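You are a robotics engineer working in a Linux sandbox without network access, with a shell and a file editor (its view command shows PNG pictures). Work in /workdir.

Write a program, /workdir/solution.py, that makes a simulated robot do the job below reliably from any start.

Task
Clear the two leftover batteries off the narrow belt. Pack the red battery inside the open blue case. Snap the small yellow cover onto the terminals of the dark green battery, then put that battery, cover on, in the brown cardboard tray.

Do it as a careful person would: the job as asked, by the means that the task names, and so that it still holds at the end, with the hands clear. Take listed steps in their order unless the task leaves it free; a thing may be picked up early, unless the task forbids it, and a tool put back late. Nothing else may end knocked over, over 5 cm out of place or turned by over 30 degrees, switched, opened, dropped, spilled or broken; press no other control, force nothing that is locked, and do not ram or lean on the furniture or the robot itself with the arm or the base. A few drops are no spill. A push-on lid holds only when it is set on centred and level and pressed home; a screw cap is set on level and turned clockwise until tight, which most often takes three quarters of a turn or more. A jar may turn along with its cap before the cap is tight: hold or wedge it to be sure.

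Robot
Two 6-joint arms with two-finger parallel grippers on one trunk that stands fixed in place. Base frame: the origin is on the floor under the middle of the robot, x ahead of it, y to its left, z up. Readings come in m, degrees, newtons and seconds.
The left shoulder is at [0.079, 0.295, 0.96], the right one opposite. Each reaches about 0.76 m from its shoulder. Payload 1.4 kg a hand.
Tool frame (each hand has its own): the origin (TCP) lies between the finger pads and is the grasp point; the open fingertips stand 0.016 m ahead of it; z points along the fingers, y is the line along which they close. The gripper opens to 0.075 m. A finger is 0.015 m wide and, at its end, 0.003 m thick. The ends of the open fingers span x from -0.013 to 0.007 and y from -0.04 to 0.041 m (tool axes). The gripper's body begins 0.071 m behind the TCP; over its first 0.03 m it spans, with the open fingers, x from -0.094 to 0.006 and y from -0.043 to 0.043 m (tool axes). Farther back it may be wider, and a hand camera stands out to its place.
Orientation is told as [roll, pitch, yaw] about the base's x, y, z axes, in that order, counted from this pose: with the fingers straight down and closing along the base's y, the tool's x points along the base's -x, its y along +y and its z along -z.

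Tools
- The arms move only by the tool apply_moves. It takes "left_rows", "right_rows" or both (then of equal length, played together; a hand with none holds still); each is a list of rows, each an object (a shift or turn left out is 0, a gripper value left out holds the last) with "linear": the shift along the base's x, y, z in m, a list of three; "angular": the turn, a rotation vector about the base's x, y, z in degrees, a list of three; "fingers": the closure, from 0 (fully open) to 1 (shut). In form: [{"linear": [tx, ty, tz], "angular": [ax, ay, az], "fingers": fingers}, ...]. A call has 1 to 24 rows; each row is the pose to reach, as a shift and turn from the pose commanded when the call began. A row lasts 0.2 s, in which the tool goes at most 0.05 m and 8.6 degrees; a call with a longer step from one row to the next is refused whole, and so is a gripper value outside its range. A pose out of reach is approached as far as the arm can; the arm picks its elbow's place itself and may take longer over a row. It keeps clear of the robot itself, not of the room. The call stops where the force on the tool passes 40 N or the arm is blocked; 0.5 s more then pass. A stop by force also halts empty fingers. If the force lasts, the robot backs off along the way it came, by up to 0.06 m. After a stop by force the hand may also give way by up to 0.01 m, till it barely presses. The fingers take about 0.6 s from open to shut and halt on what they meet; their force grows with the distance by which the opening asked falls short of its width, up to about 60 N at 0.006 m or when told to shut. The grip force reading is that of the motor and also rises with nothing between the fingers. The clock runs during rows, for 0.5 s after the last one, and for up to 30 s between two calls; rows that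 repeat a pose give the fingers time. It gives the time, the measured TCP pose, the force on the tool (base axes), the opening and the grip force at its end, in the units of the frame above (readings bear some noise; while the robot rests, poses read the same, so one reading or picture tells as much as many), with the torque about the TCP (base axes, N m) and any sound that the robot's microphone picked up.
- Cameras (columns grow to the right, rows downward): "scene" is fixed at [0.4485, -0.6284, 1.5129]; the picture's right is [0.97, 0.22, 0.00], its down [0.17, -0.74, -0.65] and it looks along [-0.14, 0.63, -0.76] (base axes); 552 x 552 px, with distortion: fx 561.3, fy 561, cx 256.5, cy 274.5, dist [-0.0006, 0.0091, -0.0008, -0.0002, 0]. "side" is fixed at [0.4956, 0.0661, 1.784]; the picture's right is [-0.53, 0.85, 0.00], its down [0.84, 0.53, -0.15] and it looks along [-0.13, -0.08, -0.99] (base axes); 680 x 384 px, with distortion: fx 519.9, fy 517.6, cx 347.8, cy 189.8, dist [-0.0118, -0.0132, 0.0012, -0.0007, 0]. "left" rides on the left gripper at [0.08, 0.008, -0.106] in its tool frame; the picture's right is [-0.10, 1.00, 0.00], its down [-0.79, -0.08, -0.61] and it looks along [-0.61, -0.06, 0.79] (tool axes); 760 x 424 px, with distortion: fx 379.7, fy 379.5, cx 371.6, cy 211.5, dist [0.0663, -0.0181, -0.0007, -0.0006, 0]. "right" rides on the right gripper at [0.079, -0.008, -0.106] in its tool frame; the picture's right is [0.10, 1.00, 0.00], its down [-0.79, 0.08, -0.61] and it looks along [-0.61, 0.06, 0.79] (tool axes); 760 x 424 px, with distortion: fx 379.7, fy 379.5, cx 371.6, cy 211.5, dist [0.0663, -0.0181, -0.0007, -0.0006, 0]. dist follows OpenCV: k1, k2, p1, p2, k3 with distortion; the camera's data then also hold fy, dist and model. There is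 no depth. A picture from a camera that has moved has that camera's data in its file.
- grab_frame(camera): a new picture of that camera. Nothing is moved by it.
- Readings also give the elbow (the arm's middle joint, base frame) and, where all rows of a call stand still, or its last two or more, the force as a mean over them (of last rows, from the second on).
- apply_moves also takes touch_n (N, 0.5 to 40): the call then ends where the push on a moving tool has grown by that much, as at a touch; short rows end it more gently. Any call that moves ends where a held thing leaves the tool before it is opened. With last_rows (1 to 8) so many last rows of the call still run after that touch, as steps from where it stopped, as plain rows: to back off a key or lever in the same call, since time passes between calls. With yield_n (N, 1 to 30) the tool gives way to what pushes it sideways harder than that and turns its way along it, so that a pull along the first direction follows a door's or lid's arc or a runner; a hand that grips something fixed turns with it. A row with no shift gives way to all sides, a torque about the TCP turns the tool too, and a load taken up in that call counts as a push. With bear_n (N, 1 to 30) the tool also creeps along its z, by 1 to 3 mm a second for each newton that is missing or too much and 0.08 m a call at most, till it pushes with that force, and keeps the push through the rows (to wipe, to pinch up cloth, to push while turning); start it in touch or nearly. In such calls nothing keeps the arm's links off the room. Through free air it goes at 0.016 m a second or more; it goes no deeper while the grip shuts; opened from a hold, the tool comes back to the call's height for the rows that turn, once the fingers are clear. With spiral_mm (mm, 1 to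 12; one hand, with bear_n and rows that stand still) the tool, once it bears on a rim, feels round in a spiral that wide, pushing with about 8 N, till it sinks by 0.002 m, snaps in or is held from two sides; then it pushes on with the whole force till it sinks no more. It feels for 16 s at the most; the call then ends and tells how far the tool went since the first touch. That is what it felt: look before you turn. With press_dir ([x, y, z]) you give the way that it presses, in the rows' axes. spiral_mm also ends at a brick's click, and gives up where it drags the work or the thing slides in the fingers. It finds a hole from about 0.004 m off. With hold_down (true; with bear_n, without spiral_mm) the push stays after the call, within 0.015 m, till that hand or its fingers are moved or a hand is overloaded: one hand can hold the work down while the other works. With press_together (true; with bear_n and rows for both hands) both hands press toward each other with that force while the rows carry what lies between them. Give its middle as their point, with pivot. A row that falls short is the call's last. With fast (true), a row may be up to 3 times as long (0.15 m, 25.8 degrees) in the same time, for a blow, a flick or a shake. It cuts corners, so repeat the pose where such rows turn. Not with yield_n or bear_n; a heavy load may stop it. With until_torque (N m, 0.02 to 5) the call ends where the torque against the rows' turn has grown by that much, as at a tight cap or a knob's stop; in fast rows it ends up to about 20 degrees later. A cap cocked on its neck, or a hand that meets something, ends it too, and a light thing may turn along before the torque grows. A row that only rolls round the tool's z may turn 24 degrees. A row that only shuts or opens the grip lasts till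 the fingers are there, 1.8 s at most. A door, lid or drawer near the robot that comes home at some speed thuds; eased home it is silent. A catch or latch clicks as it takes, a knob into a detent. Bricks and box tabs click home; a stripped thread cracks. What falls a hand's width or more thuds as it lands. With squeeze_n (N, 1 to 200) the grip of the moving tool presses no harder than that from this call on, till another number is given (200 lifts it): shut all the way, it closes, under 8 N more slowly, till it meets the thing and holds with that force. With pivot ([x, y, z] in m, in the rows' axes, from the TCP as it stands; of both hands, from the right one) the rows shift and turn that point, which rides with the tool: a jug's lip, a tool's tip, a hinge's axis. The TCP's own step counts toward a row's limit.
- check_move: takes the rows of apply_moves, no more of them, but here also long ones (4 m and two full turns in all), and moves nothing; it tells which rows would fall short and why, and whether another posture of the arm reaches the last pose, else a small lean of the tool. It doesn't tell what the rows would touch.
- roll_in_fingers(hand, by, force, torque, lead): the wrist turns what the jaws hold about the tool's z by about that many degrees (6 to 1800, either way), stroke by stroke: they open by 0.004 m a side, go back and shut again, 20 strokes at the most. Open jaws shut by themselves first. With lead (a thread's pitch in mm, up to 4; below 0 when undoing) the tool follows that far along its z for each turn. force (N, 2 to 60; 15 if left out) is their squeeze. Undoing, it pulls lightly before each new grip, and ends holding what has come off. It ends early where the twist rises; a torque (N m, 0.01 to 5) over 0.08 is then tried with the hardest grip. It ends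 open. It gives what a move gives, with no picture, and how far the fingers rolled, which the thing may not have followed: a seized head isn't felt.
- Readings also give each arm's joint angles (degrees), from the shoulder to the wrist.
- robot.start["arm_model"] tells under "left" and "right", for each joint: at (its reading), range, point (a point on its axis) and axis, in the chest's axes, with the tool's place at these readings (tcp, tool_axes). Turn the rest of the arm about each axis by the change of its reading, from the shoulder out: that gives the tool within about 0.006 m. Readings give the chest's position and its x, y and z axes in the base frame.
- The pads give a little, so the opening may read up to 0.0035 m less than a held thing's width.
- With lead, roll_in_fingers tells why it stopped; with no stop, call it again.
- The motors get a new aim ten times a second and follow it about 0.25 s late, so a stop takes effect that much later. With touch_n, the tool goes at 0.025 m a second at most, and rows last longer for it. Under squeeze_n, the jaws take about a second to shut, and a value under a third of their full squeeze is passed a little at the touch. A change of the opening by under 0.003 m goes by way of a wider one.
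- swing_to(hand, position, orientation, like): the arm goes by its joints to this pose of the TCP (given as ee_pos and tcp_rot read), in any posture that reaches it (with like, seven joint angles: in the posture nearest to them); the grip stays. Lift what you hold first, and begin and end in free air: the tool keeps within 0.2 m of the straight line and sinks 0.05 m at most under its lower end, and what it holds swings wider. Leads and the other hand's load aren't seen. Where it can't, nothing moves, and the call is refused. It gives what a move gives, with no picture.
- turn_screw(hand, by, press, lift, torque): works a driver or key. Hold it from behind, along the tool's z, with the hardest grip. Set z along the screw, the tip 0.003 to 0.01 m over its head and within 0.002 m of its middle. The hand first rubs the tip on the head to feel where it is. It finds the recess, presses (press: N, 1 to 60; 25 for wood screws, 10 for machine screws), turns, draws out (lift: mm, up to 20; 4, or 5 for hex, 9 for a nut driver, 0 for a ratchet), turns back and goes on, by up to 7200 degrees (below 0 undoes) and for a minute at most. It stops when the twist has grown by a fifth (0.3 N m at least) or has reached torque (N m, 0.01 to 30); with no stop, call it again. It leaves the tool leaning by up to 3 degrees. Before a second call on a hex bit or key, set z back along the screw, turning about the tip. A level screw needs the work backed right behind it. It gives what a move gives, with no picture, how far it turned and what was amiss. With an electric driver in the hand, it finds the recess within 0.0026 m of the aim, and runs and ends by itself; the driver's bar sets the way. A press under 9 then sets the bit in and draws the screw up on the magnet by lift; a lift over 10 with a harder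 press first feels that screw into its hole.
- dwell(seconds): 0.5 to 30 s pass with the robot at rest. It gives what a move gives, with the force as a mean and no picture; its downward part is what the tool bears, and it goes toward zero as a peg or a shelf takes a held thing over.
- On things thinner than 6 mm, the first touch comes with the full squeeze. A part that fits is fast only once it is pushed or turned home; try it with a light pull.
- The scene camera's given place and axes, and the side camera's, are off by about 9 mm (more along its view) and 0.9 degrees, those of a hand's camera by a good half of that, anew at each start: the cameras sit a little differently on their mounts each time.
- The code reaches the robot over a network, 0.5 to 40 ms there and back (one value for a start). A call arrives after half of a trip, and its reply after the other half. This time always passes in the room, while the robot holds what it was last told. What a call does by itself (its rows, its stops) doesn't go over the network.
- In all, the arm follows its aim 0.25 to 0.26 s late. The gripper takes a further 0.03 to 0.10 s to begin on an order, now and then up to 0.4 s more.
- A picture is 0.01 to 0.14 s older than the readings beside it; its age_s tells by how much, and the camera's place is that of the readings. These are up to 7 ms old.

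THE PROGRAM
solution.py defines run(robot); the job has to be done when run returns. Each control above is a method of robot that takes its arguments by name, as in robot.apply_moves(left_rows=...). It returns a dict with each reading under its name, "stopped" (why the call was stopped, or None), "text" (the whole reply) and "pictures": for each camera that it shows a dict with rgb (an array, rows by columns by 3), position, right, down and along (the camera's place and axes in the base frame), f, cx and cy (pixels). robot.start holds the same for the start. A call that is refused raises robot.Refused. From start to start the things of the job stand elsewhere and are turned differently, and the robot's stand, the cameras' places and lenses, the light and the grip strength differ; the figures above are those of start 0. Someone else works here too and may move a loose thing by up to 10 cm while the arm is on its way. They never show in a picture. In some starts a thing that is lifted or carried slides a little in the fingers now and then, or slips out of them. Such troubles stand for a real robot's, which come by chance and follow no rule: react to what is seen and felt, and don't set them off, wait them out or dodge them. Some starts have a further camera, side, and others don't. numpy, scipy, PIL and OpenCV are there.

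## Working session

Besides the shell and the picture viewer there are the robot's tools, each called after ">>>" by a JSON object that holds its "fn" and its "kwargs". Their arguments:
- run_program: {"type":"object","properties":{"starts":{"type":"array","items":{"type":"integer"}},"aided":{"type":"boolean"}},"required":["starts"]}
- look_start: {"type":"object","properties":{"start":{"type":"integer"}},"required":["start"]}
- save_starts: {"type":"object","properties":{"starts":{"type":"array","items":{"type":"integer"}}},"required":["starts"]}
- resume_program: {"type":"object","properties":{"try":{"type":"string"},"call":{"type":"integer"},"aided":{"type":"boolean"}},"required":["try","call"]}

Start 0 reads:
time: 0.0
left_ee_pos: [0.3313, 0.2141, 0.9966]
left_tcp_rot: [-0.3, 0.0, 0.0]
left_ft_force: [0.4, 0.0, 0.7]
left_torque: [0.0, 0.0, -0.04]
left_opening: 0.075
left_grasp_force: 0.0
left_joint angles: [15.1, 12.0, 0.0, 87.6, 80.4, 89.7, 15.1]
left_elbow: [0.1319, 0.2799, 1.2178]
right_ee_pos: [0.3061, -0.1286, 0.9962]
right_tcp_rot: [0.3, 0.2, 0.3]
right_ft_force: [-0.1, 0.3, 0.2]
right_torque: [0.06, -0.01, -0.01]
right_opening: 0.075
right_grasp_force: 0.0
right_joint angles: [30.4, 14.5, 0.0, 84.6, 81.0, 89.7, 30.1]
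right_elbow: [0.134, -0.2561, 1.216]
chest position: [-0.0001, 0.0001, 0.9603]
chest axes: [[1.0, -0.0002, 0.0], [0.0002, 1.0, 0.0], [0.0, 0.0, 1.0]]
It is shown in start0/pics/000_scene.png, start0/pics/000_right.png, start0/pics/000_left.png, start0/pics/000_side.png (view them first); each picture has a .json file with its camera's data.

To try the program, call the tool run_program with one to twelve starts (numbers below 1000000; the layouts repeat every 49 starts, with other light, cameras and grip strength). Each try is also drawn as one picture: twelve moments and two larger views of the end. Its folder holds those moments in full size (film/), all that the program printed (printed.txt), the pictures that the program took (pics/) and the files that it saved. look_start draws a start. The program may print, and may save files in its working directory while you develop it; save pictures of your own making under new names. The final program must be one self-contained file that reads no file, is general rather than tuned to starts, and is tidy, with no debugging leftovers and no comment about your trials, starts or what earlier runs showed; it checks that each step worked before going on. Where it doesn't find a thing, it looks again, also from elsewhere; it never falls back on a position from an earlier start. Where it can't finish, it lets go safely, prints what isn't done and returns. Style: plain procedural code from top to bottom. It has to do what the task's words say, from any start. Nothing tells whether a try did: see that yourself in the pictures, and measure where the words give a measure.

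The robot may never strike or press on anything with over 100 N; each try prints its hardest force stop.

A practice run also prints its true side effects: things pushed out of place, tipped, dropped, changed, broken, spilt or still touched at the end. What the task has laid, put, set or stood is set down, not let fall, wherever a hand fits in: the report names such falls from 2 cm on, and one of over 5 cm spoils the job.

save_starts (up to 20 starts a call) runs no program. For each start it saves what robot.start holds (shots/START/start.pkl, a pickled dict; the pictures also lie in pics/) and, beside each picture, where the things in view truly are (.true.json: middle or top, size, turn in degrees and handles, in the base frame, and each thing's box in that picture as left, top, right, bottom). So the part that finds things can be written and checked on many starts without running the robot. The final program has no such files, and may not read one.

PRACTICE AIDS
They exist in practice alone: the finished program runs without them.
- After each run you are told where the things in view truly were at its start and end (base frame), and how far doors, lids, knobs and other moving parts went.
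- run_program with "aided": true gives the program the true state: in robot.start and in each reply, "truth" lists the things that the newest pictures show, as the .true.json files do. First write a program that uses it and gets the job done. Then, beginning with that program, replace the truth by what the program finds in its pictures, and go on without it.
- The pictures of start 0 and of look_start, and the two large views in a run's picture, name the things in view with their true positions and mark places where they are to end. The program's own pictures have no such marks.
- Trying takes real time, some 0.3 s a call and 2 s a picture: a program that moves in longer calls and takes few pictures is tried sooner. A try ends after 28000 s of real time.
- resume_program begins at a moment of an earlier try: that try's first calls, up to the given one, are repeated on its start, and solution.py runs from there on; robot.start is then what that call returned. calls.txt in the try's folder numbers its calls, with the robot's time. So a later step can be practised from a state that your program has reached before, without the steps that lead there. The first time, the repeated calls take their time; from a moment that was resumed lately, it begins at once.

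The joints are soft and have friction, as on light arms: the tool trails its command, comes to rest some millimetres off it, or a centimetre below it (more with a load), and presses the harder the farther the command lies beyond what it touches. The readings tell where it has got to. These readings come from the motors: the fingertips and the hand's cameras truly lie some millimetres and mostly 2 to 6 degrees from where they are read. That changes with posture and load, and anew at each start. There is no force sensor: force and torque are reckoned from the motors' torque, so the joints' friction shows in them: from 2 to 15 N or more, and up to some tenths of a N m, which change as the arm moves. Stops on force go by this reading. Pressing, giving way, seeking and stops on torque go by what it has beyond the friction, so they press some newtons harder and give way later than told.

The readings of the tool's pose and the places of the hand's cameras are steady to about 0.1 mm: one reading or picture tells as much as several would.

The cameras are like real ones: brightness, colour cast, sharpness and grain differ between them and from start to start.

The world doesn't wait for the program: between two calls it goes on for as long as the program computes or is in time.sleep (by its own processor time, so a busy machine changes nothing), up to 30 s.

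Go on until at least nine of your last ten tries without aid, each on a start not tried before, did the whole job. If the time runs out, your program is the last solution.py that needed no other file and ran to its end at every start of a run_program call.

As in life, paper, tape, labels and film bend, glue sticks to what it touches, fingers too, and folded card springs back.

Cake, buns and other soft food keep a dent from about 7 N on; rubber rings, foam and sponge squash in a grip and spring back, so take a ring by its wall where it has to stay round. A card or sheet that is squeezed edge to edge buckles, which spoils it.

```bash
cd /workdir && ls -laR . | head -50 && cat start0/pics/*.json && nproc && free -g && python3 -c "import cv2, scipy, numpy; print(cv2.__version__, scipy.__version__, numpy.__version__)"; pip list 2>/dev/null
```

```text
.:
total 16
drwxr-xr-x  4 agent agent 4096 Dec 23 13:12 .
drwxr-xr-x 22 root  root  4096 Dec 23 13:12 ..
drwxr-xr-x  2 agent agent 4096 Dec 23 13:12 pics
drwxr-xr-x  3 agent agent 4096 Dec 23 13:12 start0

./pics:
total 8
drwxr-xr-x 2 agent agent 4096 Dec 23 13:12 .
drwxr-xr-x 4 agent agent 4096 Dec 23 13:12 ..

./start0:
total 12
drwxr-xr-x 3 agent agent 4096 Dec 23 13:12 .
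drwxr-xr-x 4 agent agent 4096 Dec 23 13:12 ..
drwxr-xr-x 2 agent agent 4096 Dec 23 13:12 pics

./start0/pics:
total 1560
drwxr-xr-x 2 agent agent   4096 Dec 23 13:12 .
drwxr-xr-x 3 agent agent   4096 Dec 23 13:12 ..
-rw-r--r-- 1 agent agent    276 Jan  1  1970 000_left.json
-rw-r--r-- 1 agent agent 434017 Jan  1  1970 000_left.png
-rw-r--r-- 1 agent agent    278 Jan  1  1970 000_right.json
-rw-r--r-- 1 agent agent 369639 Jan  1  1970 000_right.png
-rw-r--r-- 1 agent agent    277 Jan  1  1970 000_scene.json
-rw-r--r-- 1 agent agent 428090 Jan  1  1970 000_scene.png
-rw-r--r-- 1 agent agent    277 Jan  1  1970 000_side.json
-rw-r--r-- 1 agent agent 334229 Jan  1  1970 000_side.png
{"position": [0.251, 0.2221, 1.1026], "right": [0.0971, 0.9953, -0.0053], "down": [0.7866, -0.0735, 0.613], "along": [0.6098, -0.0637, -0.79], "f": 379.7, "cx": 371.6, "cy": 211.5, "fy": 379.5, "dist": [0.0663, -0.0181, -0.0007, -0.0006, 0], "model": "radial", "age_s": 0.112}{"position": [0.2285, -0.1369, 1.1028], "right": [-0.1025, 0.9947, 0.0047], "down": [0.7893, 0.0784, 0.6089], "along": [0.6054, 0.0661, -0.7932], "f": 379.7, "cx": 371.6, "cy": 211.5, "fy": 379.5, "dist": [0.0663, -0.0181, -0.0007, -0.0006, 0], "model": "radial", "age_s": 0.11}{"position": [0.4485, -0.6284, 1.5129], "right": [0.9748, 0.2232, 0.0], "down": [0.1704, -0.7441, -0.646], "along": [-0.1442, 0.6297, -0.7634], "f": 561.3, "cx": 256.5, "cy": 274.5, "fy": 561.0, "dist": [-0.0006, 0.0091, -0.0008, -0.0002, 0], "model": "radial", "age_s": 0.096}{"position": [0.4956, 0.0661, 1.784], "right": [-0.5331, 0.8461, 0.0], "down": [0.8361, 0.5267, -0.1535], "along": [-0.1298, -0.0818, -0.9882], "f": 519.9, "cx": 347.8, "cy": 189.8, "fy": 517.6, "dist": [-0.0118, -0.0132, 0.0012, -0.0007, 0], "model": "radial", "age_s": 0.092}2
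               total        used        free      shared  buff/cache   available
Mem:               3           0           3           0           0           3
Swap:              0           0           0
4.12.0 1.16.1 2.3.5
```

View /workdir/start0/pics/000_scene.png

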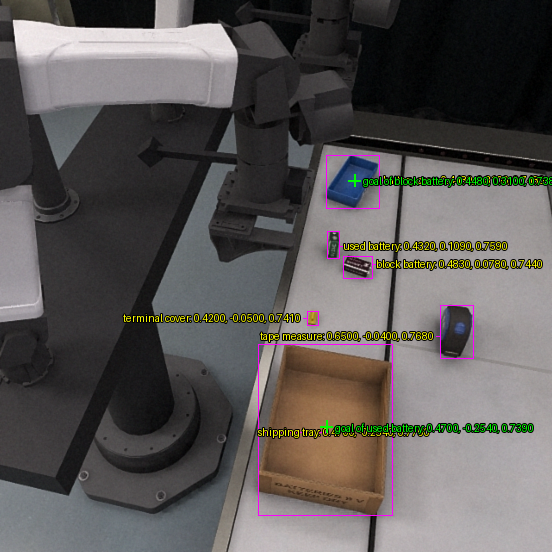

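View /workdir/start0/pics/000_right.png

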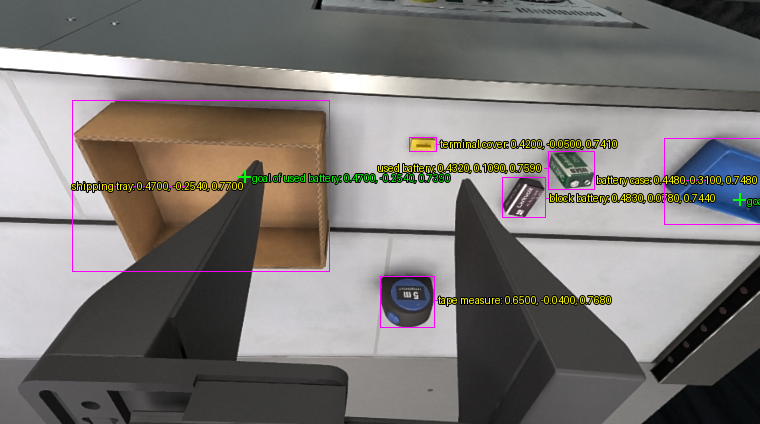

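View /workdir/start0/pics/000_left.png

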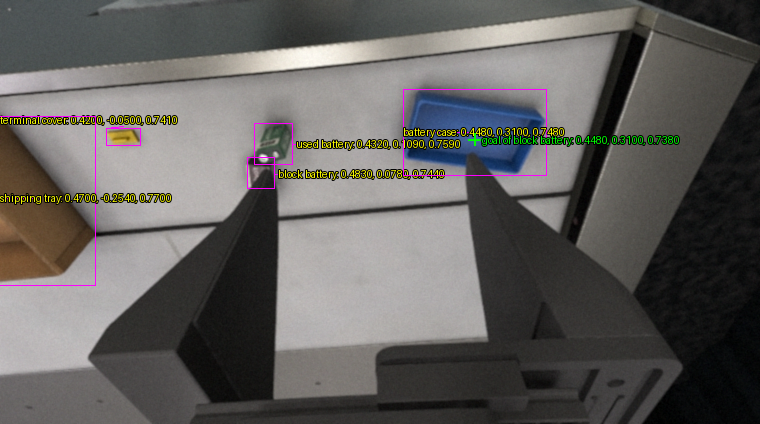

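View /workdir/start0/pics/000_side.png

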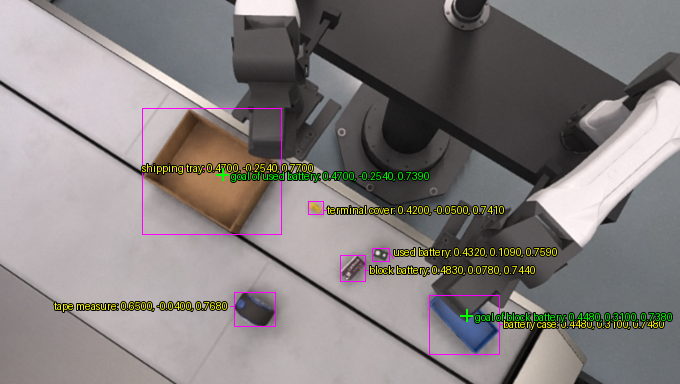

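>>> {"fn": "save_starts", "kwargs": {"starts": [0,1,2,3,4,5,6,7,8,9,10,11,12,13,14,15,16,17,18,19]}}

```text
shots/0: start.pkl, pics/000_scene.true.json, pics/000_right.true.json, pics/000_left.true.json, pics/000_side.true.json
shots/1: start.pkl, pics/000_scene.true.json, pics/000_right.true.json, pics/000_left.true.json, pics/000_side.true.json
shots/2: start.pkl, pics/000_scene.true.json, pics/000_right.true.json, pics/000_left.true.json, pics/000_side.true.json
shots/3: start.pkl, pics/000_scene.true.json, pics/000_right.true.json, pics/000_left.true.json, pics/000_side.true.json
shots/4: start.pkl, pics/000_scene.true.json, pics/000_right.true.json, pics/000_left.true.json, pics/000_side.true.json
shots/5: start.pkl, pics/000_scene.true.json, pics/000_right.true.json, pics/000_left.true.json, pics/000_side.true.json
shots/6: start.pkl, pics/000_scene.true.json, pics/000_right.true.json, pics/000_left.true.json, pics/000_side.true.json
shots/7: start.pkl, pics/000_scene.true.json, pics/000_right.true.json, pics/000_left.true.json, pics/000_side.true.json
shots/8: start.pkl, pics/000_scene.true.json, pics/000_right.true.json, pics/000_left.true.json, pics/000_side.true.json
shots/9: start.pkl, pics/000_scene.true.json, pics/000_right.true.json, pics/000_left.true.json, pics/000_side.true.json
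shots/10: start.pkl, pics/000_scene.true.json, pics/000_right.true.json, pics/000_left.true.json, pics/000_side.true.json
shots/11: start.pkl, pics/000_scene.true.json, pics/000_right.true.json, pics/000_left.true.json, pics/000_side.true.json
shots/12: start.pkl, pics/000_scene.true.json, pics/000_right.true.json, pics/000_left.true.json, pics/000_side.true.json
shots/13: start.pkl, pics/000_scene.true.json, pics/000_right.true.json, pics/000_left.true.json, pics/000_side.true.json
shots/14: start.pkl, pics/000_scene.true.json, pics/000_right.true.json, pics/000_left.true.json, pics/000_side.true.json
shots/15: start.pkl, pics/000_scene.true.json, pics/000_right.true.json, pics/000_left.true.json, pics/000_side.true.json
shots/16: start.pkl, pics/000_scene.true.json, pics/000_right.true.json, pics/000_left.true.json, pics/000_side.true.json
shots/17: start.pkl, pics/000_scene.true.json, pics/000_right.true.json, pics/000_left.true.json, pics/000_side.true.json
shots/18: start.pkl, pics/000_scene.true.json, pics/000_right.true.json, pics/000_left.true.json, pics/000_side.true.json
shots/19: start.pkl, pics/000_scene.true.json, pics/000_right.true.json, pics/000_left.true.json, pics/000_side.true.json
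```

```bash
cd /workdir && ls shots/0 shots/0/pics && cat shots/0/pics/000_scene.true.json && echo && cat shots/1/pics/000_scene.true.json && python3 -c "
import pickle, numpy as np
s=pickle.load(open('shots/0/start.pkl','rb'))
def show(d,ind=0):
    for k,v in d.items():
        if isinstance(v,dict): print(' '*ind+str(k)); show(v,ind+2)
        elif isinstance(v,np.ndarray) and v.size>20: print(' '*ind+str(k),v.shape,v.dtype)
        else: print(' '*ind+str(k),repr(v))
show(s)
"
```

```text
shots/0:
pics
start.pkl

shots/0/pics:
000_left.json
000_left.png
000_left.true.json
000_right.json
000_right.png
000_right.true.json
000_scene.json
000_scene.png
000_scene.true.json
000_side.json
000_side.png
000_side.true.json
{"time_s": 0.0, "things": [{"name": "block battery", "centre": [0.483, 0.078, 0.744], "size": [0.026, 0.048, 0.017], "yaw": 78.0, "tilt": 0, "foot_top_z": [0.735, 0.752], "box": [343, 256, 372, 278]}, {"name": "blue battery case", "top": [0.448, 0.31, 0.738], "size": [0.12, 0.058], "yaw": 75.0}, {"name": "used battery", "centre": [0.432, 0.109, 0.759], "size": [0.026, 0.017, 0.048], "yaw": 100.0, "tilt": 0, "foot_top_z": [0.735, 0.783], "box": [327, 231, 339, 258]}, {"name": "shipping tray", "top": [0.47, -0.254, 0.739], "size": [0.188, 0.148], "yaw": -89.0}, {"name": "terminal cover", "centre": [0.42, -0.05, 0.741], "size": [0.026, 0.014, 0.012], "yaw": -90.0, "tilt": 0, "foot_top_z": [0.735, 0.747], "box": [307, 311, 318, 325]}, {"name": "battery case", "centre": [0.448, 0.31, 0.748], "size": [0.128, 0.066, 0.026], "yaw": 75.0, "tilt": 0, "foot_top_z": [0.735, 0.761], "box": [326, 155, 379, 208]}, {"name": "shipping tray", "centre": [0.47, -0.254, 0.77], "size": [0.2, 0.16, 0.07], "yaw": -89.0, "tilt": 0, "foot_top_z": [0.735, 0.805], "box": [258, 344, 392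, 515]}, {"name": "tape measure", "centre": [0.65, -0.04, 0.768], "size": [0.072, 0.032, 0.067], "yaw": -90.0, "tilt": 1, "foot_top_z": [0.735, 0.802], "box": [440, 305, 473, 358]}]}
{"time_s": 0.0, "things": [{"name": "block battery", "centre": [0.459, 0.109, 0.744], "size": [0.026, 0.048, 0.017], "yaw": -84.0, "tilt": 0, "foot_top_z": [0.735, 0.752], "box": [173, 345, 210, 372]}, {"name": "blue battery case", "top": [0.479, 0.252, 0.738], "size": [0.12, 0.058], "yaw": -80.0}, {"name": "used battery", "centre": [0.463, 0.026, 0.759], "size": [0.026, 0.017, 0.048], "yaw": -53.0, "tilt": 0, "foot_top_z": [0.735, 0.783], "box": [175, 289, 197, 324]}, {"name": "shipping tray", "top": [0.512, -0.223, 0.74], "size": [0.188, 0.148], "yaw": 0.0}, {"name": "terminal cover", "centre": [0.47, -0.1, 0.741], "size": [0.026, 0.014, 0.012], "yaw": -90.0, "tilt": 0, "foot_top_z": [0.735, 0.747], "box": [176, 249, 185, 262]}, {"name": "battery case", "centre": [0.479, 0.252, 0.748], "size": [0.128, 0.066, 0.026], "yaw": -80.0, "tilt": 0, "foot_top_z": [0.735, 0.761], "box": [144, 398, 217, 510]}, {"name": "shipping tray", "centre": [0.512, -0.223, 0.771], "size": [0.2, 0.16, 0.07], "yaw": 0.0, "tilt": 0, "foot_top_z": [0.735, 0.806], "box": [84, 144, 215, 244]}]}stopped None
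text 'time: 0.0\nleft_ee_pos: [0.3313, 0.2141, 0.9966]\nleft_tcp_rot: [-0.3, 0.0, 0.0]\nleft_ft_force: [0.4, 0.0, 0.7]\nleft_torque: [0.0, 0.0, -0.04]\nleft_opening: 0.075\nleft_grasp_force: 0.0\nleft_joint angles: [15.1, 12.0, 0.0, 87.6, 80.4, 89.7, 15.1]\nleft_elbow: [0.1319, 0.2799, 1.2178]\nright_ee_pos: [0.3061, -0.1286, 0.9962]\nright_tcp_rot: [0.3, 0.2, 0.3]\nright_ft_force: [-0.1, 0.3, 0.2]\nright_torque: [0.06, -0.01, -0.01]\nright_opening: 0.075\nright_grasp_force: 0.0\nright_joint angles: [30.4, 14.5, 0.0, 84.6, 81.0, 89.7, 30.1]\nright_elbow: [0.134, -0.2561, 1.216]\nchest position: [-0.0001, 0.0001, 0.9603]\nchest axes: [[1.0, -0.0002, 0.0], [0.0002, 1.0, 0.0], [0.0, 0.0, 1.0]]'
time 0.0
left_ee_pos [0.3313, 0.2141, 0.9966]
left_tcp_rot [-0.3, 0.0, 0.0]
left_ft_force [0.4, 0.0, 0.7]
left_torque [0.0, 0.0, -0.04]
left_opening 0.075
left_grasp_force 0.0
left_joint angles [15.1, 12.0, 0.0, 87.6, 80.4, 89.7, 15.1]
left_elbow [0.1319, 0.2799, 1.2178]
right_ee_pos [0.3061, -0.1286, 0.9962]
right_tcp_rot [0.3, 0.2, 0.3]
right_ft_force [-0.1, 0.3, 0.2]
right_torque [0.06, -0.01, -0.01]
right_opening 0.075
right_grasp_force 0.0
right_joint angles [30.4, 14.5, 0.0, 84.6, 81.0, 89.7, 30.1]
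right_elbow [0.134, -0.2561, 1.216]
chest position [-0.0001, 0.0001, 0.9603]
chest axes [[1.0, -0.0002, 0.0], [0.0002, 1.0, 0.0], [0.0, 0.0, 1.0]]
pictures
  scene
    position array([ 0.4485, -0.6284,  1.5129])
    right array([0.9748, 0.2232, 0.    ])
    down array([ 0.1704, -0.7441, -0.646 ])
    along array([-0.1442,  0.6297, -0.7634])
    f 561.3
    cx 256.5
    cy 274.5
    fy 561.0
    dist array([-0.0006,  0.0091, -0.0008, -0.0002,  0.    ])
    model 'radial'
    age_s 0.096
    rgb (552, 552, 3) uint8
  right
    position array([ 0.2285, -0.1369,  1.1028])
    right array([-0.1025,  0.9947,  0.0047])
    down array([0.7893, 0.0784, 0.6089])
    along array([ 0.6054,  0.0661, -0.7932])
    f 379.7
    cx 371.6
    cy 211.5
    fy 379.5
    dist array([ 0.0663, -0.0181, -0.0007, -0.0006,  0.    ])
    model 'radial'
    age_s 0.11
    rgb (424, 760, 3) uint8
  left
    position array([0.251 , 0.2221, 1.1026])
    right array([ 0.0971,  0.9953, -0.0053])
    down array([ 0.7866, -0.0735,  0.613 ])
    along array([ 0.6098, -0.0637, -0.79  ])
    f 379.7
    cx 371.6
    cy 211.5
    fy 379.5
    dist array([ 0.0663, -0.0181, -0.0007, -0.0006,  0.    ])
    model 'radial'
    age_s 0.112
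    rgb (424, 760, 3) uint8
  side
    position array([0.4956, 0.0661, 1.784 ])
    right array([-0.5331,  0.8461,  0.    ])
    down array([ 0.8361,  0.5267, -0.1535])
    along array([-0.1298, -0.0818, -0.9882])
    f 519.9
    cx 347.8
    cy 189.8
    fy 517.6
    dist array([-0.0118, -0.0132,  0.0012, -0.0007,  0.    ])
    model 'radial'
    age_s 0.092
    rgb (384, 680, 3) uint8
arm_model
  left
    at [15.1, 11.97, 0.0, 87.55, 80.36, 89.72, 15.08]
    range [[-148.0, 173.0], [-88.0, 118.0], [0.0, 0.0], [2.0, 175.0], [-88.0, 88.0], [2.0, 178.0], [-118.0, 118.0]]
    point [[0.06, 0.3, -0.0409], [0.0793, 0.2948, 0.0], [0.0793, 0.2948, 0.0], [0.1322, 0.2805, 0.2583], [0.375, 0.215, 0.2769], [0.4133, 0.2047, 0.203], [0.3752, 0.2148, 0.1676]]
    axis [[0.0, 0.0, -1.0], [0.2605, 0.9655, 0.0], [0.0, 0.0, 0.0], [0.2605, 0.9655, 0.0], [0.2605, 0.9655, 0.0], [0.9655, -0.2605, 0.0021], [-0.0007, 0.0052, 1.0]]
    slides [False, False, False, False, False, False, False]
    tcp [0.3313, 0.2141, 0.0366]
    tool_axes [[-1.0, 0.0002, -0.0007], [0.0003, 1.0, -0.0052], [0.0007, -0.0052, -1.0]]
  right
    at [30.41, 14.48, 0.0, 84.58, 81.02, 89.65, 30.14]
    range [[-148.0, 173.0], [-88.0, 118.0], [0.0, 0.0], [2.0, 175.0], [-88.0, 88.0], [2.0, 178.0], [-118.0, 118.0]]
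    point [[0.06, -0.3, -0.0409], [0.0772, -0.2899, 0.0], [0.0772, -0.2899, 0.0], [0.1342, -0.2564, 0.2556], [0.351, -0.1292, 0.2763], [0.385, -0.1093, 0.2022], [0.3507, -0.1291, 0.167]]
    axis [[0.0, 0.0, 1.0], [-0.5062, 0.8624, 0.0], [0.0, 0.0, 0.0], [-0.5062, 0.8624, 0.0], [-0.5062, 0.8624, 0.0], [-0.8624, -0.5062, 0.0015], [-0.0044, 0.0045, -1.0]]
    slides [False, False, False, False, False, False, False]
    tcp [0.3062, -0.1287, 0.0362]
    tool_axes [[-1.0, -0.0047, 0.0043], [-0.0047, 1.0, 0.0045], [-0.0044, 0.0045, -1.0]]
```

>>> {"fn": "save_starts", "kwargs": {"starts": [20,21,22,23,24,25,26,27,28,29,30,31,32,33,34,35,36,37,38,39]}}

```text
shots/20: start.pkl, pics/000_scene.true.json, pics/000_right.true.json, pics/000_left.true.json, pics/000_side.true.json
shots/21: start.pkl, pics/000_scene.true.json, pics/000_right.true.json, pics/000_left.true.json, pics/000_side.true.json
shots/22: start.pkl, pics/000_scene.true.json, pics/000_right.true.json, pics/000_left.true.json, pics/000_side.true.json
shots/23: start.pkl, pics/000_scene.true.json, pics/000_right.true.json, pics/000_left.true.json, pics/000_side.true.json
shots/24: start.pkl, pics/000_scene.true.json, pics/000_right.true.json, pics/000_left.true.json, pics/000_side.true.json
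shots/25: start.pkl, pics/000_scene.true.json, pics/000_right.true.json, pics/000_left.true.json, pics/000_side.true.json
shots/26: start.pkl, pics/000_scene.true.json, pics/000_right.true.json, pics/000_left.true.json, pics/000_side.true.json
shots/27: start.pkl, pics/000_scene.true.json, pics/000_right.true.json, pics/000_left.true.json, pics/000_side.true.json
shots/28: start.pkl, pics/000_scene.true.json, pics/000_right.true.json, pics/000_left.true.json, pics/000_side.true.json
shots/29: start.pkl, pics/000_scene.true.json, pics/000_right.true.json, pics/000_left.true.json, pics/000_side.true.json
shots/30: start.pkl, pics/000_scene.true.json, pics/000_right.true.json, pics/000_left.true.json, pics/000_side.true.json
shots/31: start.pkl, pics/000_scene.true.json, pics/000_right.true.json, pics/000_left.true.json, pics/000_side.true.json
shots/32: start.pkl, pics/000_scene.true.json, pics/000_right.true.json, pics/000_left.true.json, pics/000_side.true.json
shots/33: start.pkl, pics/000_scene.true.json, pics/000_right.true.json, pics/000_left.true.json, pics/000_side.true.json
shots/34: start.pkl, pics/000_scene.true.json, pics/000_right.true.json, pics/000_left.true.json, pics/000_side.true.json
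shots/35: start.pkl, pics/000_scene.true.json, pics/000_right.true.json, pics/000_left.true.json, pics/000_side.true.json
shots/36: start.pkl, pics/000_scene.true.json, pics/000_right.true.json, pics/000_left.true.json, pics/000_side.true.json
shots/37: start.pkl, pics/000_scene.true.json, pics/000_right.true.json, pics/000_left.true.json, pics/000_side.true.json
shots/38: start.pkl, pics/000_scene.true.json, pics/000_right.true.json, pics/000_left.true.json, pics/000_side.true.json
shots/39: start.pkl, pics/000_scene.true.json, pics/000_right.true.json, pics/000_left.true.json, pics/000_side.true.json
```

```bash
cd /workdir && cat > summ.py <<'E'
import json,glob,pickle,numpy as np
for s in range(40):
    th={}
    seen={}
    for f in glob.glob(f'shots/{s}/pics/*.true.json'):
        for t in json.load(open(f))['things']:
            if 'centre' in t:
                th[t['name']]=t
                seen.setdefault(t['name'],[]).append(f.split('_')[-1][:2])
    st=pickle.load(open(f'shots/{s}/start.pkl','rb'))
    print(s,list(st['pictures']),st['left_ee_pos'],st['right_ee_pos'],st['chest position'],st['pictures']['scene']['position'],st['pictures']['scene']['rgb'].shape,st['pictures']['scene']['f'],st['pictures']['left']['rgb'].shape,st['pictures']['left']['f'])
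    for n,t in th.items(): print('    ',n,t['centre'],t['size'],t['yaw'],t['tilt'],t['foot_top_z'],seen[n])
E
python3 summ.py | head -150
```

```text
0 ['scene', 'right', 'left', 'side'] [0.3313, 0.2141, 0.9966] [0.3061, -0.1286, 0.9962] [-0.0001, 0.0001, 0.9603] [ 0.4485 -0.6284  1.5129] (552, 552, 3) 561.3 (424, 760, 3) 379.7
     block battery [0.483, 0.078, 0.744] [0.026, 0.048, 0.017] 78.0 0 [0.735, 0.752] ['si', 'sc', 'ri', 'le']
     used battery [0.432, 0.109, 0.759] [0.026, 0.017, 0.048] 100.0 0 [0.735, 0.783] ['si', 'sc', 'ri', 'le']
     terminal cover [0.42, -0.05, 0.741] [0.026, 0.014, 0.012] -90.0 0 [0.735, 0.747] ['si', 'sc', 'ri', 'le']
     battery case [0.448, 0.31, 0.748] [0.128, 0.066, 0.026] 75.0 0 [0.735, 0.761] ['si', 'sc', 'ri', 'le']
     shipping tray [0.47, -0.254, 0.77] [0.2, 0.16, 0.07] -89.0 0 [0.735, 0.805] ['si', 'sc', 'ri', 'le']
     tape measure [0.65, -0.04, 0.768] [0.072, 0.032, 0.067] -90.0 1 [0.735, 0.802] ['si', 'sc', 'ri', 'le']
1 ['scene', 'right', 'left', 'side'] [0.2988, 0.1467, 0.9969] [0.3066, -0.1297, 0.9965] [-0.0001, 0.0001, 0.9601] [0.4248 0.6441 1.4668] (552, 552, 3) 646.1 (424, 760, 3) 379.7
     block battery [0.459, 0.109, 0.744] [0.026, 0.048, 0.017] -84.0 0 [0.735, 0.752] ['si', 'sc', 'ri', 'le']
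     used battery [0.463, 0.026, 0.759] [0.026, 0.017, 0.048] -53.0 0 [0.735, 0.783] ['si', 'sc', 'ri', 'le']
     terminal cover [0.47, -0.1, 0.741] [0.026, 0.014, 0.012] -90.0 0 [0.735, 0.747] ['si', 'sc', 'ri', 'le']
     battery case [0.479, 0.252, 0.748] [0.128, 0.066, 0.026] -80.0 0 [0.735, 0.761] ['si', 'sc', 'ri', 'le']
     shipping tray [0.512, -0.223, 0.771] [0.2, 0.16, 0.07] 0.0 0 [0.735, 0.806] ['si', 'sc', 'ri', 'le']
2 ['scene', 'right', 'left', 'side'] [0.3105, 0.2416, 0.996] [0.2638, -0.07, 0.9964] [-0.0, 0.0, 0.9601] [1.1748 0.0537 1.3563] (552, 552, 3) 527.3 (424, 760, 3) 379.7
     block battery [0.463, 0.248, 0.744] [0.026, 0.048, 0.017] 139.0 0 [0.735, 0.752] ['si', 'sc', 'ri', 'le']
     used battery [0.556, 0.117, 0.759] [0.026, 0.017, 0.048] -164.0 0 [0.735, 0.783] ['si', 'sc', 'ri', 'le']
     battery case [0.486, 0.353, 0.748] [0.128, 0.066, 0.026] -169.0 0 [0.735, 0.762] ['si', 'sc', 'ri', 'le']
     terminal cover [0.47, -0.05, 0.741] [0.026, 0.014, 0.012] -90.0 0 [0.735, 0.747] ['si', 'sc', 'ri', 'le']
     shipping tray [0.505, -0.204, 0.771] [0.2, 0.16, 0.07] 111.0 0 [0.735, 0.806] ['si', 'sc', 'ri', 'le']
3 ['scene', 'right', 'left', 'side'] [0.3097, 0.1234, 0.9956] [0.2857, -0.1731, 0.9962] [-0.0001, 0.0002, 0.9599] [1.0985 0.2845 1.3653] (552, 552, 3) 556.8 (424, 760, 3) 379.7
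     block battery [0.54, 0.063, 0.744] [0.026, 0.048, 0.017] -82.0 0 [0.735, 0.752] ['si', 'sc', 'ri', 'le']
     used battery [0.61, 0.006, 0.759] [0.026, 0.017, 0.048] -132.0 0 [0.735, 0.783] ['si', 'sc', 'ri', 'le']
     terminal cover [0.52, -0.1, 0.741] [0.026, 0.014, 0.012] -90.0 0 [0.735, 0.747] ['si', 'sc', 'ri', 'le']
     battery case [0.589, 0.183, 0.748] [0.128, 0.066, 0.026] 66.0 0 [0.735, 0.761] ['si', 'sc', 'ri', 'le']
     shipping tray [0.546, -0.372, 0.771] [0.2, 0.16, 0.07] 5.0 0 [0.735, 0.806] ['si', 'sc', 'ri', 'le']
4 ['scene', 'right', 'left', 'side'] [0.3043, 0.1354, 0.997] [0.3129, -0.1125, 0.9967] [0.0001, 0.0001, 0.9598] [ 0.6726 -0.6235  1.539 ] (552, 552, 3) 525.7 (424, 760, 3) 379.7
     block battery [0.458, 0.106, 0.744] [0.026, 0.048, 0.017] 128.0 0 [0.735, 0.752] ['si', 'sc', 'ri', 'le']
     used battery [0.451, 0.038, 0.759] [0.026, 0.017, 0.048] -58.0 0 [0.735, 0.783] ['si', 'sc', 'ri', 'le']
     terminal cover [0.42, -0.1, 0.741] [0.026, 0.014, 0.012] -90.0 0 [0.735, 0.747] ['si', 'sc', 'ri', 'le']
     battery case [0.485, 0.248, 0.748] [0.128, 0.066, 0.026] -115.0 0 [0.735, 0.761] ['si', 'sc', 'ri', 'le']
     shipping tray [0.449, -0.36, 0.77] [0.2, 0.16, 0.07] -89.0 0 [0.735, 0.806] ['si', 'sc', 'ri', 'le']
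     tape measure [0.65, 0.155, 0.768] [0.072, 0.032, 0.067] -90.0 1 [0.735, 0.802] ['si', 'sc', 'ri', 'le']
5 ['scene', 'right', 'left', 'side'] [0.2432, 0.4843, 0.9964] [0.2608, -0.0819, 1.0272] [-0.0001, 0.0001, 0.9599] [0.8033 0.7152 1.455 ] (552, 552, 3) 547.2 (424, 760, 3) 379.7
     block battery [0.523, 0.174, 0.744] [0.026, 0.048, 0.017] -133.0 0 [0.735, 0.752] ['si', 'sc', 'ri', 'le']
     used battery [0.578, 0.089, 0.759] [0.026, 0.017, 0.048] -91.0 0 [0.735, 0.783] ['si', 'sc', 'ri', 'le']
     terminal cover [0.47, -0.05, 0.741] [0.026, 0.014, 0.012] -90.0 0 [0.735, 0.747] ['si', 'sc', 'ri', 'le']
     shipping tray [0.497, -0.229, 0.771] [0.2, 0.16, 0.07] -105.0 0 [0.735, 0.806] ['si', 'sc', 'ri', 'le']
     battery case [0.51, 0.321, 0.748] [0.128, 0.066, 0.026] 57.0 0 [0.735, 0.761] ['si', 'sc', 'ri', 'le']
6 ['scene', 'right', 'left', 'side'] [0.2951, 0.1529, 0.9964] [0.2994, -0.1429, 0.9959] [-0.0, 0.0001, 0.96] [ 1.1727 -0.2272  1.3927] (552, 552, 3) 514.5 (424, 760, 3) 379.7
     block battery [0.544, 0.048, 0.744] [0.026, 0.048, 0.017] -88.0 0 [0.735, 0.752] ['si', 'sc', 'ri', 'le']
     used battery [0.524, 0.107, 0.759] [0.026, 0.017, 0.048] 172.0 0 [0.735, 0.783] ['si', 'sc', 'ri', 'le']
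     terminal cover [0.47, -0.1, 0.741] [0.026, 0.014, 0.012] -90.0 0 [0.735, 0.747] ['si', 'sc', 'ri', 'le']
     shipping tray [0.501, -0.309, 0.771] [0.2, 0.16, 0.07] 114.0 0 [0.735, 0.806] ['si', 'sc', 'ri', 'le']
     battery case [0.552, 0.323, 0.748] [0.128, 0.066, 0.026] 116.0 0 [0.735, 0.761] ['si', 'sc', 'ri', 'le']
     tape measure [0.624, 0.1, 0.768] [0.072, 0.032, 0.067] -90.0 1 [0.735, 0.802] ['si', 'sc', 'ri', 'le']
7 ['scene', 'right', 'left', 'side'] [0.2769, 0.4416, 0.9948] [0.2976, -0.1483, 0.9966] [0.0, 0.0, 0.9599] [1.1418 0.4468 1.3773] (552, 552, 3) 482.7 (424, 760, 3) 379.7
     block battery [0.53, 0.015, 0.744] [0.026, 0.048, 0.017] 35.0 0 [0.735, 0.752] ['si', 'sc', 'ri', 'le']
     used battery [0.579, -0.042, 0.759] [0.026, 0.017, 0.048] 36.0 0 [0.735, 0.783] ['si', 'sc', 'ri', 'le']
     terminal cover [0.52, -0.15, 0.741] [0.026, 0.014, 0.012] -90.0 0 [0.735, 0.747] ['si', 'sc', 'ri', 'le']
     shipping tray [0.543, -0.29, 0.771] [0.2, 0.16, 0.07] -101.0 0 [0.735, 0.806] ['si', 'sc', 'ri', 'le']
8 ['scene', 'right', 'left', 'side'] [0.2558, 0.0931, 0.9959] [0.2904, -0.1585, 0.9959] [-0.0, -0.0002, 0.9598] [0.8753 0.3765 1.6072] (552, 552, 3) 545.9 (424, 760, 3) 379.7
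     block battery [0.61, 0.025, 0.744] [0.026, 0.048, 0.017] -177.0 0 [0.735, 0.752] ['si', 'sc', 'ri', 'le']
     used battery [0.578, 0.098, 0.759] [0.026, 0.017, 0.048] -29.0 0 [0.735, 0.783] ['si', 'sc', 'ri', 'le']
     terminal cover [0.52, -0.1, 0.741] [0.026, 0.014, 0.012] -90.0 0 [0.735, 0.747] ['si', 'sc', 'ri', 'le']
     battery case [0.562, 0.266, 0.748] [0.128, 0.066, 0.026] -139.0 0 [0.735, 0.761] ['si', 'sc', 'ri', 'le']
     shipping tray [0.58, -0.396, 0.77] [0.2, 0.16, 0.07] -96.0 0 [0.735, 0.805] ['si', 'sc', 'ri', 'le']
9 ['scene', 'right', 'left', 'side'] [0.2416, 0.4868, 0.9956] [0.3129, -0.1126, 0.9966] [-0.0001, -0.0002, 0.9601] [ 1.064  -0.1537  1.5139] (552, 552, 3) 659.0 (424, 760, 3) 379.7
     block battery [0.539, 0.164, 0.744] [0.026, 0.048, 0.017] -38.0 0 [0.735, 0.752] ['si', 'sc', 'ri', 'le']
     used battery [0.454, 0.118, 0.759] [0.026, 0.017, 0.048] 103.0 0 [0.735, 0.783] ['si', 'sc', 'ri', 'le']
     terminal cover [0.47, -0.05, 0.741] [0.026, 0.014, 0.012] -90.0 0 [0.735, 0.747] ['si', 'sc', 'ri', 'le']
     shipping tray [0.509, -0.203, 0.771] [0.2, 0.16, 0.07] 69.0 0 [0.735, 0.806] ['si', 'sc', 'ri', 'le']
     battery case [0.527, 0.281, 0.748] [0.128, 0.066, 0.026] -37.0 0 [0.735, 0.761] ['si', 'sc', 'ri', 'le']
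10 ['scene', 'right', 'left', 'side'] [0.2842, 0.4265, 0.9935] [0.2932, -0.1609, 0.9963] [0.0001, 0.0, 0.9599] [ 1.1633 -0.464   1.4339] (552, 552, 3) 554.4 (424, 760, 3) 379.7
     block battery [0.563, 0.017, 0.744] [0.026, 0.048, 0.017] 42.0 0 [0.735, 0.752] ['si', 'sc', 'ri', 'le']
     used battery [0.596, -0.153, 0.759] [0.026, 0.017, 0.048] -59.0 0 [0.735, 0.783] ['si', 'sc', 'ri', 'le']
     terminal cover [0.52, -0.15, 0.741] [0.026, 0.014, 0.012] -90.0 0 [0.735, 0.747] ['si', 'sc', 'ri', 'le']
     battery case [0.585, 0.279, 0.748] [0.128, 0.066, 0.026] 20.0 0 [0.735, 0.761] ['si', 'sc', 'ri', 'le']
     shipping tray [0.529, -0.434, 0.771] [0.2, 0.16, 0.07] -89.0 0 [0.735, 0.806] ['si', 'sc', 'ri', 'le']
11 ['scene', 'right', 'left', 'side'] [0.2598, 0.4679, 0.995] [0.254, -0.1018, 1.0218] [-0.0, -0.0002, 0.9599] [1.0774 0.1371 1.5706] (552, 552, 3) 524.2 (424, 760, 3) 379.7
     block battery [0.534, 0.175, 0.744] [0.026, 0.048, 0.017] 97.0 0 [0.735, 0.752] ['si', 'sc', 'ri', 'le']
     used battery [0.577, -0.105, 0.759] [0.026, 0.017, 0.048] -4.0 0 [0.735, 0.783] ['si', 'sc', 'ri', 'le']
     terminal cover [0.52, -0.1, 0.741] [0.026, 0.014, 0.012] -90.0 0 [0.735, 0.747] ['si', 'sc', 'ri', 'le']
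     battery case [0.53, 0.314, 0.748] [0.128, 0.066, 0.026] -115.0 0 [0.735, 0.761] ['si', 'sc', 'ri', 'le']
     shipping tray [0.542, -0.249, 0.771] [0.2, 0.16, 0.07] -2.0 0 [0.735, 0.806] ['si', 'sc', 'ri', 'le']
12 ['scene', 'right', 'left', 'side'] [0.298, 0.1477, 0.9966] [0.2958, -0.1521, 1.0222] [-0.0, 0.0002, 0.96] [ 1.2127 -0.4424  1.713 ] (552, 552, 3) 783.0 (424, 760, 3) 379.7
     block battery [0.455, 0.011, 0.744] [0.026, 0.048, 0.017] 85.0 0 [0.735, 0.752] ['si', 'sc', 'ri', 'le']
     used battery [0.517, -0.021, 0.759] [0.026, 0.017, 0.048] 159.0 0 [0.735, 0.783] ['si', 'sc', 'ri', 'le']
     terminal cover [0.47, -0.1, 0.741] [0.026, 0.014, 0.012] -90.0 0 [0.735, 0.747] ['si', 'sc', 'ri', 'le']
     shipping tray [0.503, -0.262, 0.771] [0.2, 0.16, 0.07] 0.0 0 [0.735, 0.806] ['si', 'sc', 'ri', 'le']
     battery case [0.504, 0.301, 0.748] [0.128, 0.066, 0.026] 42.0 0 [0.735, 0.761] ['si', 'sc', 'ri', 'le']
13 ['scene', 'right', 'left', 'side'] [0.2622, 0.4597, 0.9939] [0.3074, -0.1267, 0.9964] [-0.0001, -0.0, 0.9601] [0.9666 0.6291 1.9519] (552, 552, 3) 783.0 (424, 760, 3) 379.7
     block battery [0.552, 0.094, 0.744] [0.026, 0.048, 0.017] 80.0 0 [0.735, 0.752] ['si', 'sc', 'ri', 'le']
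     used battery [0.587, 0.026, 0.759] [0.026, 0.017, 0.048] 169.0 0 [0.735, 0.783] ['si', 'sc', 'ri', 'le']
     terminal cover [0.52, -0.1, 0.741] [0.026, 0.014, 0.012] -90.0 0 [0.735, 0.747] ['si', 'sc', 'ri', 'le']
     shipping tray [0.556, -0.324, 0.771] [0.2, 0.16, 0.07] -59.0 0 [0.735, 0.806] ['si', 'sc', 'ri', 'le']
     battery case [0.529, 0.286, 0.749] [0.128, 0.066, 0.026] 141.0 0 [0.735, 0.762] ['si', 'sc', 'ri', 'le']
14 ['scene', 'right', 'left', 'side'] [0.2537, 0.1048, 1.0303] [0.2963, -0.1502, 0.9961] [-0.0001, 0.0, 0.9599] [0.2209 0.6966 1.3659] (552, 552, 3) 647.9 (424, 760, 3) 379.7
     block battery [0.494, 0.052, 0.744] [0.026, 0.048, 0.017] 25.0 0 [0.735, 0.752] ['si', 'sc', 'ri', 'le']
     used battery [0.452, -0.055, 0.759] [0.026, 0.017, 0.048] 2.0 0 [0.735, 0.783] ['si', 'sc', 'ri', 'le']
     terminal cover [0.47, -0.1, 0.741] [0.026, 0.014, 0.012] -90.0 0 [0.735, 0.747] ['si', 'sc', 'ri', 'le']
     shipping tray [0.495, -0.336, 0.771] [0.2, 0.16, 0.07] -106.0 0 [0.735, 0.806] ['si', 'sc', 'ri', 'le']
     battery case [0.5, 0.262, 0.748] [0.128, 0.066, 0.026] 34.0 0 [0.735, 0.761] ['si', 'sc', 'ri', 'le']
15 ['scene', 'right', 'left', 'side'] [0.3054, 0.1325, 0.997] [0.3105, -0.1148, 0.9966] [-0.0001, -0.0001, 0.9602] [0.4427 0.6954 1.5475] (552, 552, 3) 567.3 (424, 760, 3) 379.7
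     block battery [0.513, 0.087, 0.744] [0.026, 0.048, 0.017] -153.0 0 [0.735, 0.752] ['si', 'sc', 'ri', 'le']
     used battery [0.479, 0.16, 0.76] [0.026, 0.017, 0.048] 81.0 4 [0.735, 0.784] ['si', 'sc', 'ri', 'le']
     terminal cover [0.52, -0.05, 0.741] [0.026, 0.014, 0.012] -90.0 0 [0.735, 0.747] ['si', 'sc', 'ri', 'le']
     shipping tray [0.566, -0.311, 0.771] [0.2, 0.16, 0.07] 169.0 0 [0.735, 0.806] ['si', 'sc', 'ri', 'le']
     battery case [0.563, 0.351, 0.748] [0.128, 0.066, 0.026] -56.0 0 [0.735, 0.761] ['si', 'sc', 'ri', 'le']
16 ['scene', 'right', 'left', 'side'] [0.2844, 0.4265, 0.9929] [0.3103, -0.2424, 0.9965] [-0.0001, -0.0, 0.96] [ 1.1077 -0.06    1.528 ] (552, 552, 3) 545.1 (424, 760, 3) 379.7
     block battery [0.45, -0.006, 0.744] [0.026, 0.048, 0.017] -138.0 0 [0.735, 0.752] ['si', 'sc', 'ri', 'le']
     used battery [0.519, -0.028, 0.759] [0.026, 0.017, 0.048] -134.0 0 [0.735, 0.783] ['si', 'sc', 'ri', 'le']
     terminal cover [0.42, -0.15, 0.741] [0.026, 0.014, 0.012] -90.0 0 [0.735, 0.747] ['si', 'sc', 'ri', 'le']
     shipping tray [0.449, -0.417, 0.771] [0.2, 0.16, 0.07] -84.0 0 [0.735, 0.806] ['si', 'sc', 'ri', 'le']
     battery case [0.426, 0.221, 0.749] [0.128, 0.066, 0.026] -130.0 0 [0.735, 0.762] ['si', 'sc', 'ri', 'le']
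17 ['scene', 'right', 'left', 'side'] [0.2984, 0.1471, 0.997] [0.2603, -0.0824, 0.9965] [0.0001, -0.0001, 0.9601] [ 1.0389 -0.415   1.4145] (552, 552, 3) 603.6 (424, 760, 3) 379.7
     block battery [0.613, 0.078, 0.744] [0.026, 0.048, 0.017] 87.0 0 [0.735, 0.752] ['si', 'sc', 'ri', 'le']
     used battery [0.523, 0.04, 0.759] [0.026, 0.017, 0.048] -138.0 0 [0.735, 0.783] ['si', 'sc', 'ri', 'le']
     terminal cover [0.52, -0.05, 0.741] [0.026, 0.014, 0.012] -90.0 0 [0.735, 0.747] ['si', 'sc', 'ri', 'le']
     battery case [0.555, 0.287, 0.748] [0.128, 0.066, 0.026] -63.0 0 [0.735, 0.761] ['si', 'sc', 'ri', 'le']
     shipping tray [0.556, -0.244, 0.771] [0.2, 0.16, 0.07] 168.0 0 [0.735, 0.806] ['si', 'sc', 'ri', 'le']
18 ['scene', 'right', 'left', 'side'] [0.3056, 0.1337, 0.997] [0.2624, -0.0789, 0.9966] [-0.0001, -0.0001, 0.9599] [ 1.0876 -0.0464  1.4644] (552, 552, 3) 482.5 (424, 760, 3) 379.7
     block battery [0.518, 0.058, 0.744] [0.026, 0.048, 0.017] 135.0 0 [0.735, 0.752] ['si', 'sc', 'ri', 'le']
     used battery [0.387, 0.096, 0.759] [0.026, 0.017, 0.048] 158.0 0 [0.735, 0.783] ['si', 'sc', 'ri', 'le']
     terminal cover [0.42, -0.05, 0.741] [0.026, 0.014, 0.012] -90.0 0 [0.735, 0.747] ['si', 'sc', 'ri', 'le']
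     battery case [0.494, 0.304, 0.748] [0.128, 0.066, 0.026] 167.0 0 [0.735, 0.761] ['si', 'sc', 'ri', 'le']
     shipping tray [0.453, -0.33, 0.771] [0.2, 0.16, 0.07] 62.0 0 [0.735, 0.806] ['si', 'sc', 'ri', 'le']
19 ['scene', 'right', 'left', 'side'] [0.3028, 0.1382, 0.9969] [0.3041, -0.1352, 0.9965] [0.0001, -0.0001, 0.96] [0.3418 0.7094 1.406 ] (552, 552, 3) 629.2 (424, 760, 3) 379.7
     block battery [0.532, 0.109, 0.744] [0.026, 0.048, 0.017] -48.0 0 [0.735, 0.752] ['si', 'sc', 'ri', 'le']
     used battery [0.504, 0.015, 0.759] [0.026, 0.017, 0.048] -58.0 0 [0.735, 0.783] ['si', 'sc', 'ri', 'le']
     terminal cover [0.47, -0.05, 0.741] [0.026, 0.014, 0.012] -90.0 0 [0.735, 0.747] ['si', 'sc', 'ri', 'le']
     shipping tray [0.501, -0.271, 0.771] [0.2, 0.16, 0.07] 6.0 0 [0.735, 0.806] ['si', 'sc', 'ri', 'le']
     battery case [0.507, 0.296, 0.748] [0.128, 0.066, 0.026] 163.0 0 [0.735, 0.761] ['si', 'sc', 'ri', 'le']
20 ['scene', 'right', 'left', 'side'] [0.2859, 0.1734, 0.9963] [0.2584, -0.0911, 0.9963] [-0.0, 0.0001, 0.96] [ 1.1979 -0.0186  1.3976] (552, 552, 3) 483.1 (424, 760, 3) 379.7
     block battery [0.563, 0.132, 0.744] [0.026, 0.048, 0.017] 34.0 0 [0.735, 0.752] ['si', 'sc', 'ri', 'le']
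     used battery [0.564, 0.033, 0.759] [0.026, 0.017, 0.048] -17.0 0 [0.735, 0.783] ['si', 'sc', 'ri', 'le']
     terminal cover [0.47, -0.05, 0.741] [0.026, 0.014, 0.012] -90.0 0 [0.735, 0.747] ['si', 'sc', 'ri', 'le']
     battery case [0.519, 0.375, 0.748] [0.128, 0.066, 0.026] -162.0 0 [0.735, 0.761] ['si', 'sc', 'ri', 'le']
     shipping tray [0.505, -0.306, 0.771] [0.2, 0.16, 0.07] -8.0 0 [0.735, 0.806] ['si', 'sc', 'ri', 'le']
21 ['scene', 'right', 'left', 'side'] [0.3019, 0.144, 0.9966] [0.3118, -0.1223, 0.9969] [0.0001, 0.0001, 0.9601] [0.9269 0.3423 1.5636] (552, 552, 3) 489.2 (424, 760, 3) 379.7
     block battery [0.481, 0.098, 0.744] [0.026, 0.048, 0.017] -75.0 0 [0.735, 0.752] ['si', 'sc', 'ri', 'le']
     used battery [0.471, -0.093, 0.759] [0.026, 0.017, 0.048] -77.0 0 [0.735, 0.783] ['si', 'sc', 'ri', 'le']
     terminal cover [0.42, -0.1, 0.741] [0.026, 0.014, 0.012] -90.0 0 [0.735, 0.747] ['si', 'sc', 'ri', 'le']
     battery case [0.462, 0.334, 0.748] [0.128, 0.066, 0.026] -5.0 0 [0.735, 0.761] ['si', 'sc', 'ri', 'le']
     shipping tray [0.464, -0.371, 0.771] [0.2, 0.16, 0.07] 114.0 0 [0.735, 0.806] ['si', 'sc', 'ri', 'le']
     tape measure [0.65, 0.281, 0.768] [0.072, 0.032, 0.067] -90.0 1 [0.735, 0.802] ['si', 'sc', 'ri', 'le']
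22 ['scene', 'right', 'left', 'side'] [0.3259, 0.2245, 0.9965] [0.2605, -0.0828, 0.9961] [0.0001, 0.0001, 0.9599] [ 0.7139 -0.391   1.5958] (552, 552, 3) 538.8 (424, 760, 3) 379.7
     block battery [0.418, 0.189, 0.744] [0.026, 0.048, 0.017] 69.0 0 [0.735, 0.752] ['si', 'sc', 'ri', 'le']
     used battery [0.447, 0.056, 0.759] [0.026, 0.017, 0.048] -56.0 0 [0.735, 0.783] ['si', 'sc', 'ri', 'le']
     terminal cover [0.42, -0.05, 0.741] [0.026, 0.014, 0.012] -90.0 0 [0.735, 0.747] ['si', 'sc', 'ri', 'le']
     battery case [0.438, 0.357, 0.749] [0.128, 0.066, 0.026] 27.0 0 [0.735, 0.762] ['si', 'sc', 'ri', 'le']
     shipping tray [0.462, -0.228, 0.77] [0.2, 0.16, 0.07] -91.0 0 [0.735, 0.805] ['si', 'sc', 'ri', 'le']
23 ['scene', 'right', 'left', 'side'] [0.2944, 0.1599, 1.0233] [0.2648, -0.0686, 0.9962] [-0.0001, -0.0001, 0.9599] [1.2457 0.2961 1.7313] (552, 552, 3) 741.7 (424, 760, 3) 379.7
     block battery [0.449, 0.221, 0.744] [0.026, 0.048, 0.017] 164.0 0 [0.735, 0.752] ['si', 'sc', 'ri', 'le']
     used battery [0.399, 0.05, 0.759] [0.026, 0.017, 0.048] 44.0 0 [0.735, 0.783] ['si', 'sc', 'ri', 'le']
     terminal cover [0.42, -0.1, 0.741] [0.026, 0.014, 0.012] -90.0 0 [0.735, 0.747] ['si', 'sc', 'ri', 'le']
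     battery case [0.443, 0.323, 0.748] [0.128, 0.066, 0.026] -161.0 0 [0.735, 0.761] ['si', 'sc', 'ri', 'le']
     shipping tray [0.456, -0.314, 0.77] [0.2, 0.16, 0.07] -86.0 0 [0.735, 0.805] ['si', 'sc', 'ri', 'le']
     tape measure [0.65, 0.184, 0.768] [0.072, 0.032, 0.067] -90.0 1 [0.735, 0.802] ['si', 'sc', 'ri', 'le']
24 ['scene', 'right', 'left', 'side'] [0.2685, 0.4517, 0.9945] [0.2884, -0.1675, 0.996] [0.0, -0.0, 0.96] [ 1.0831 -0.3058  1.4992] (552, 552, 3) 665.3 (424, 760, 3) 379.7
     block battery [0.46, 0.071, 0.744] [0.026, 0.048, 0.017] -62.0 0 [0.735, 0.752] ['si', 'sc', 'ri', 'le']
```

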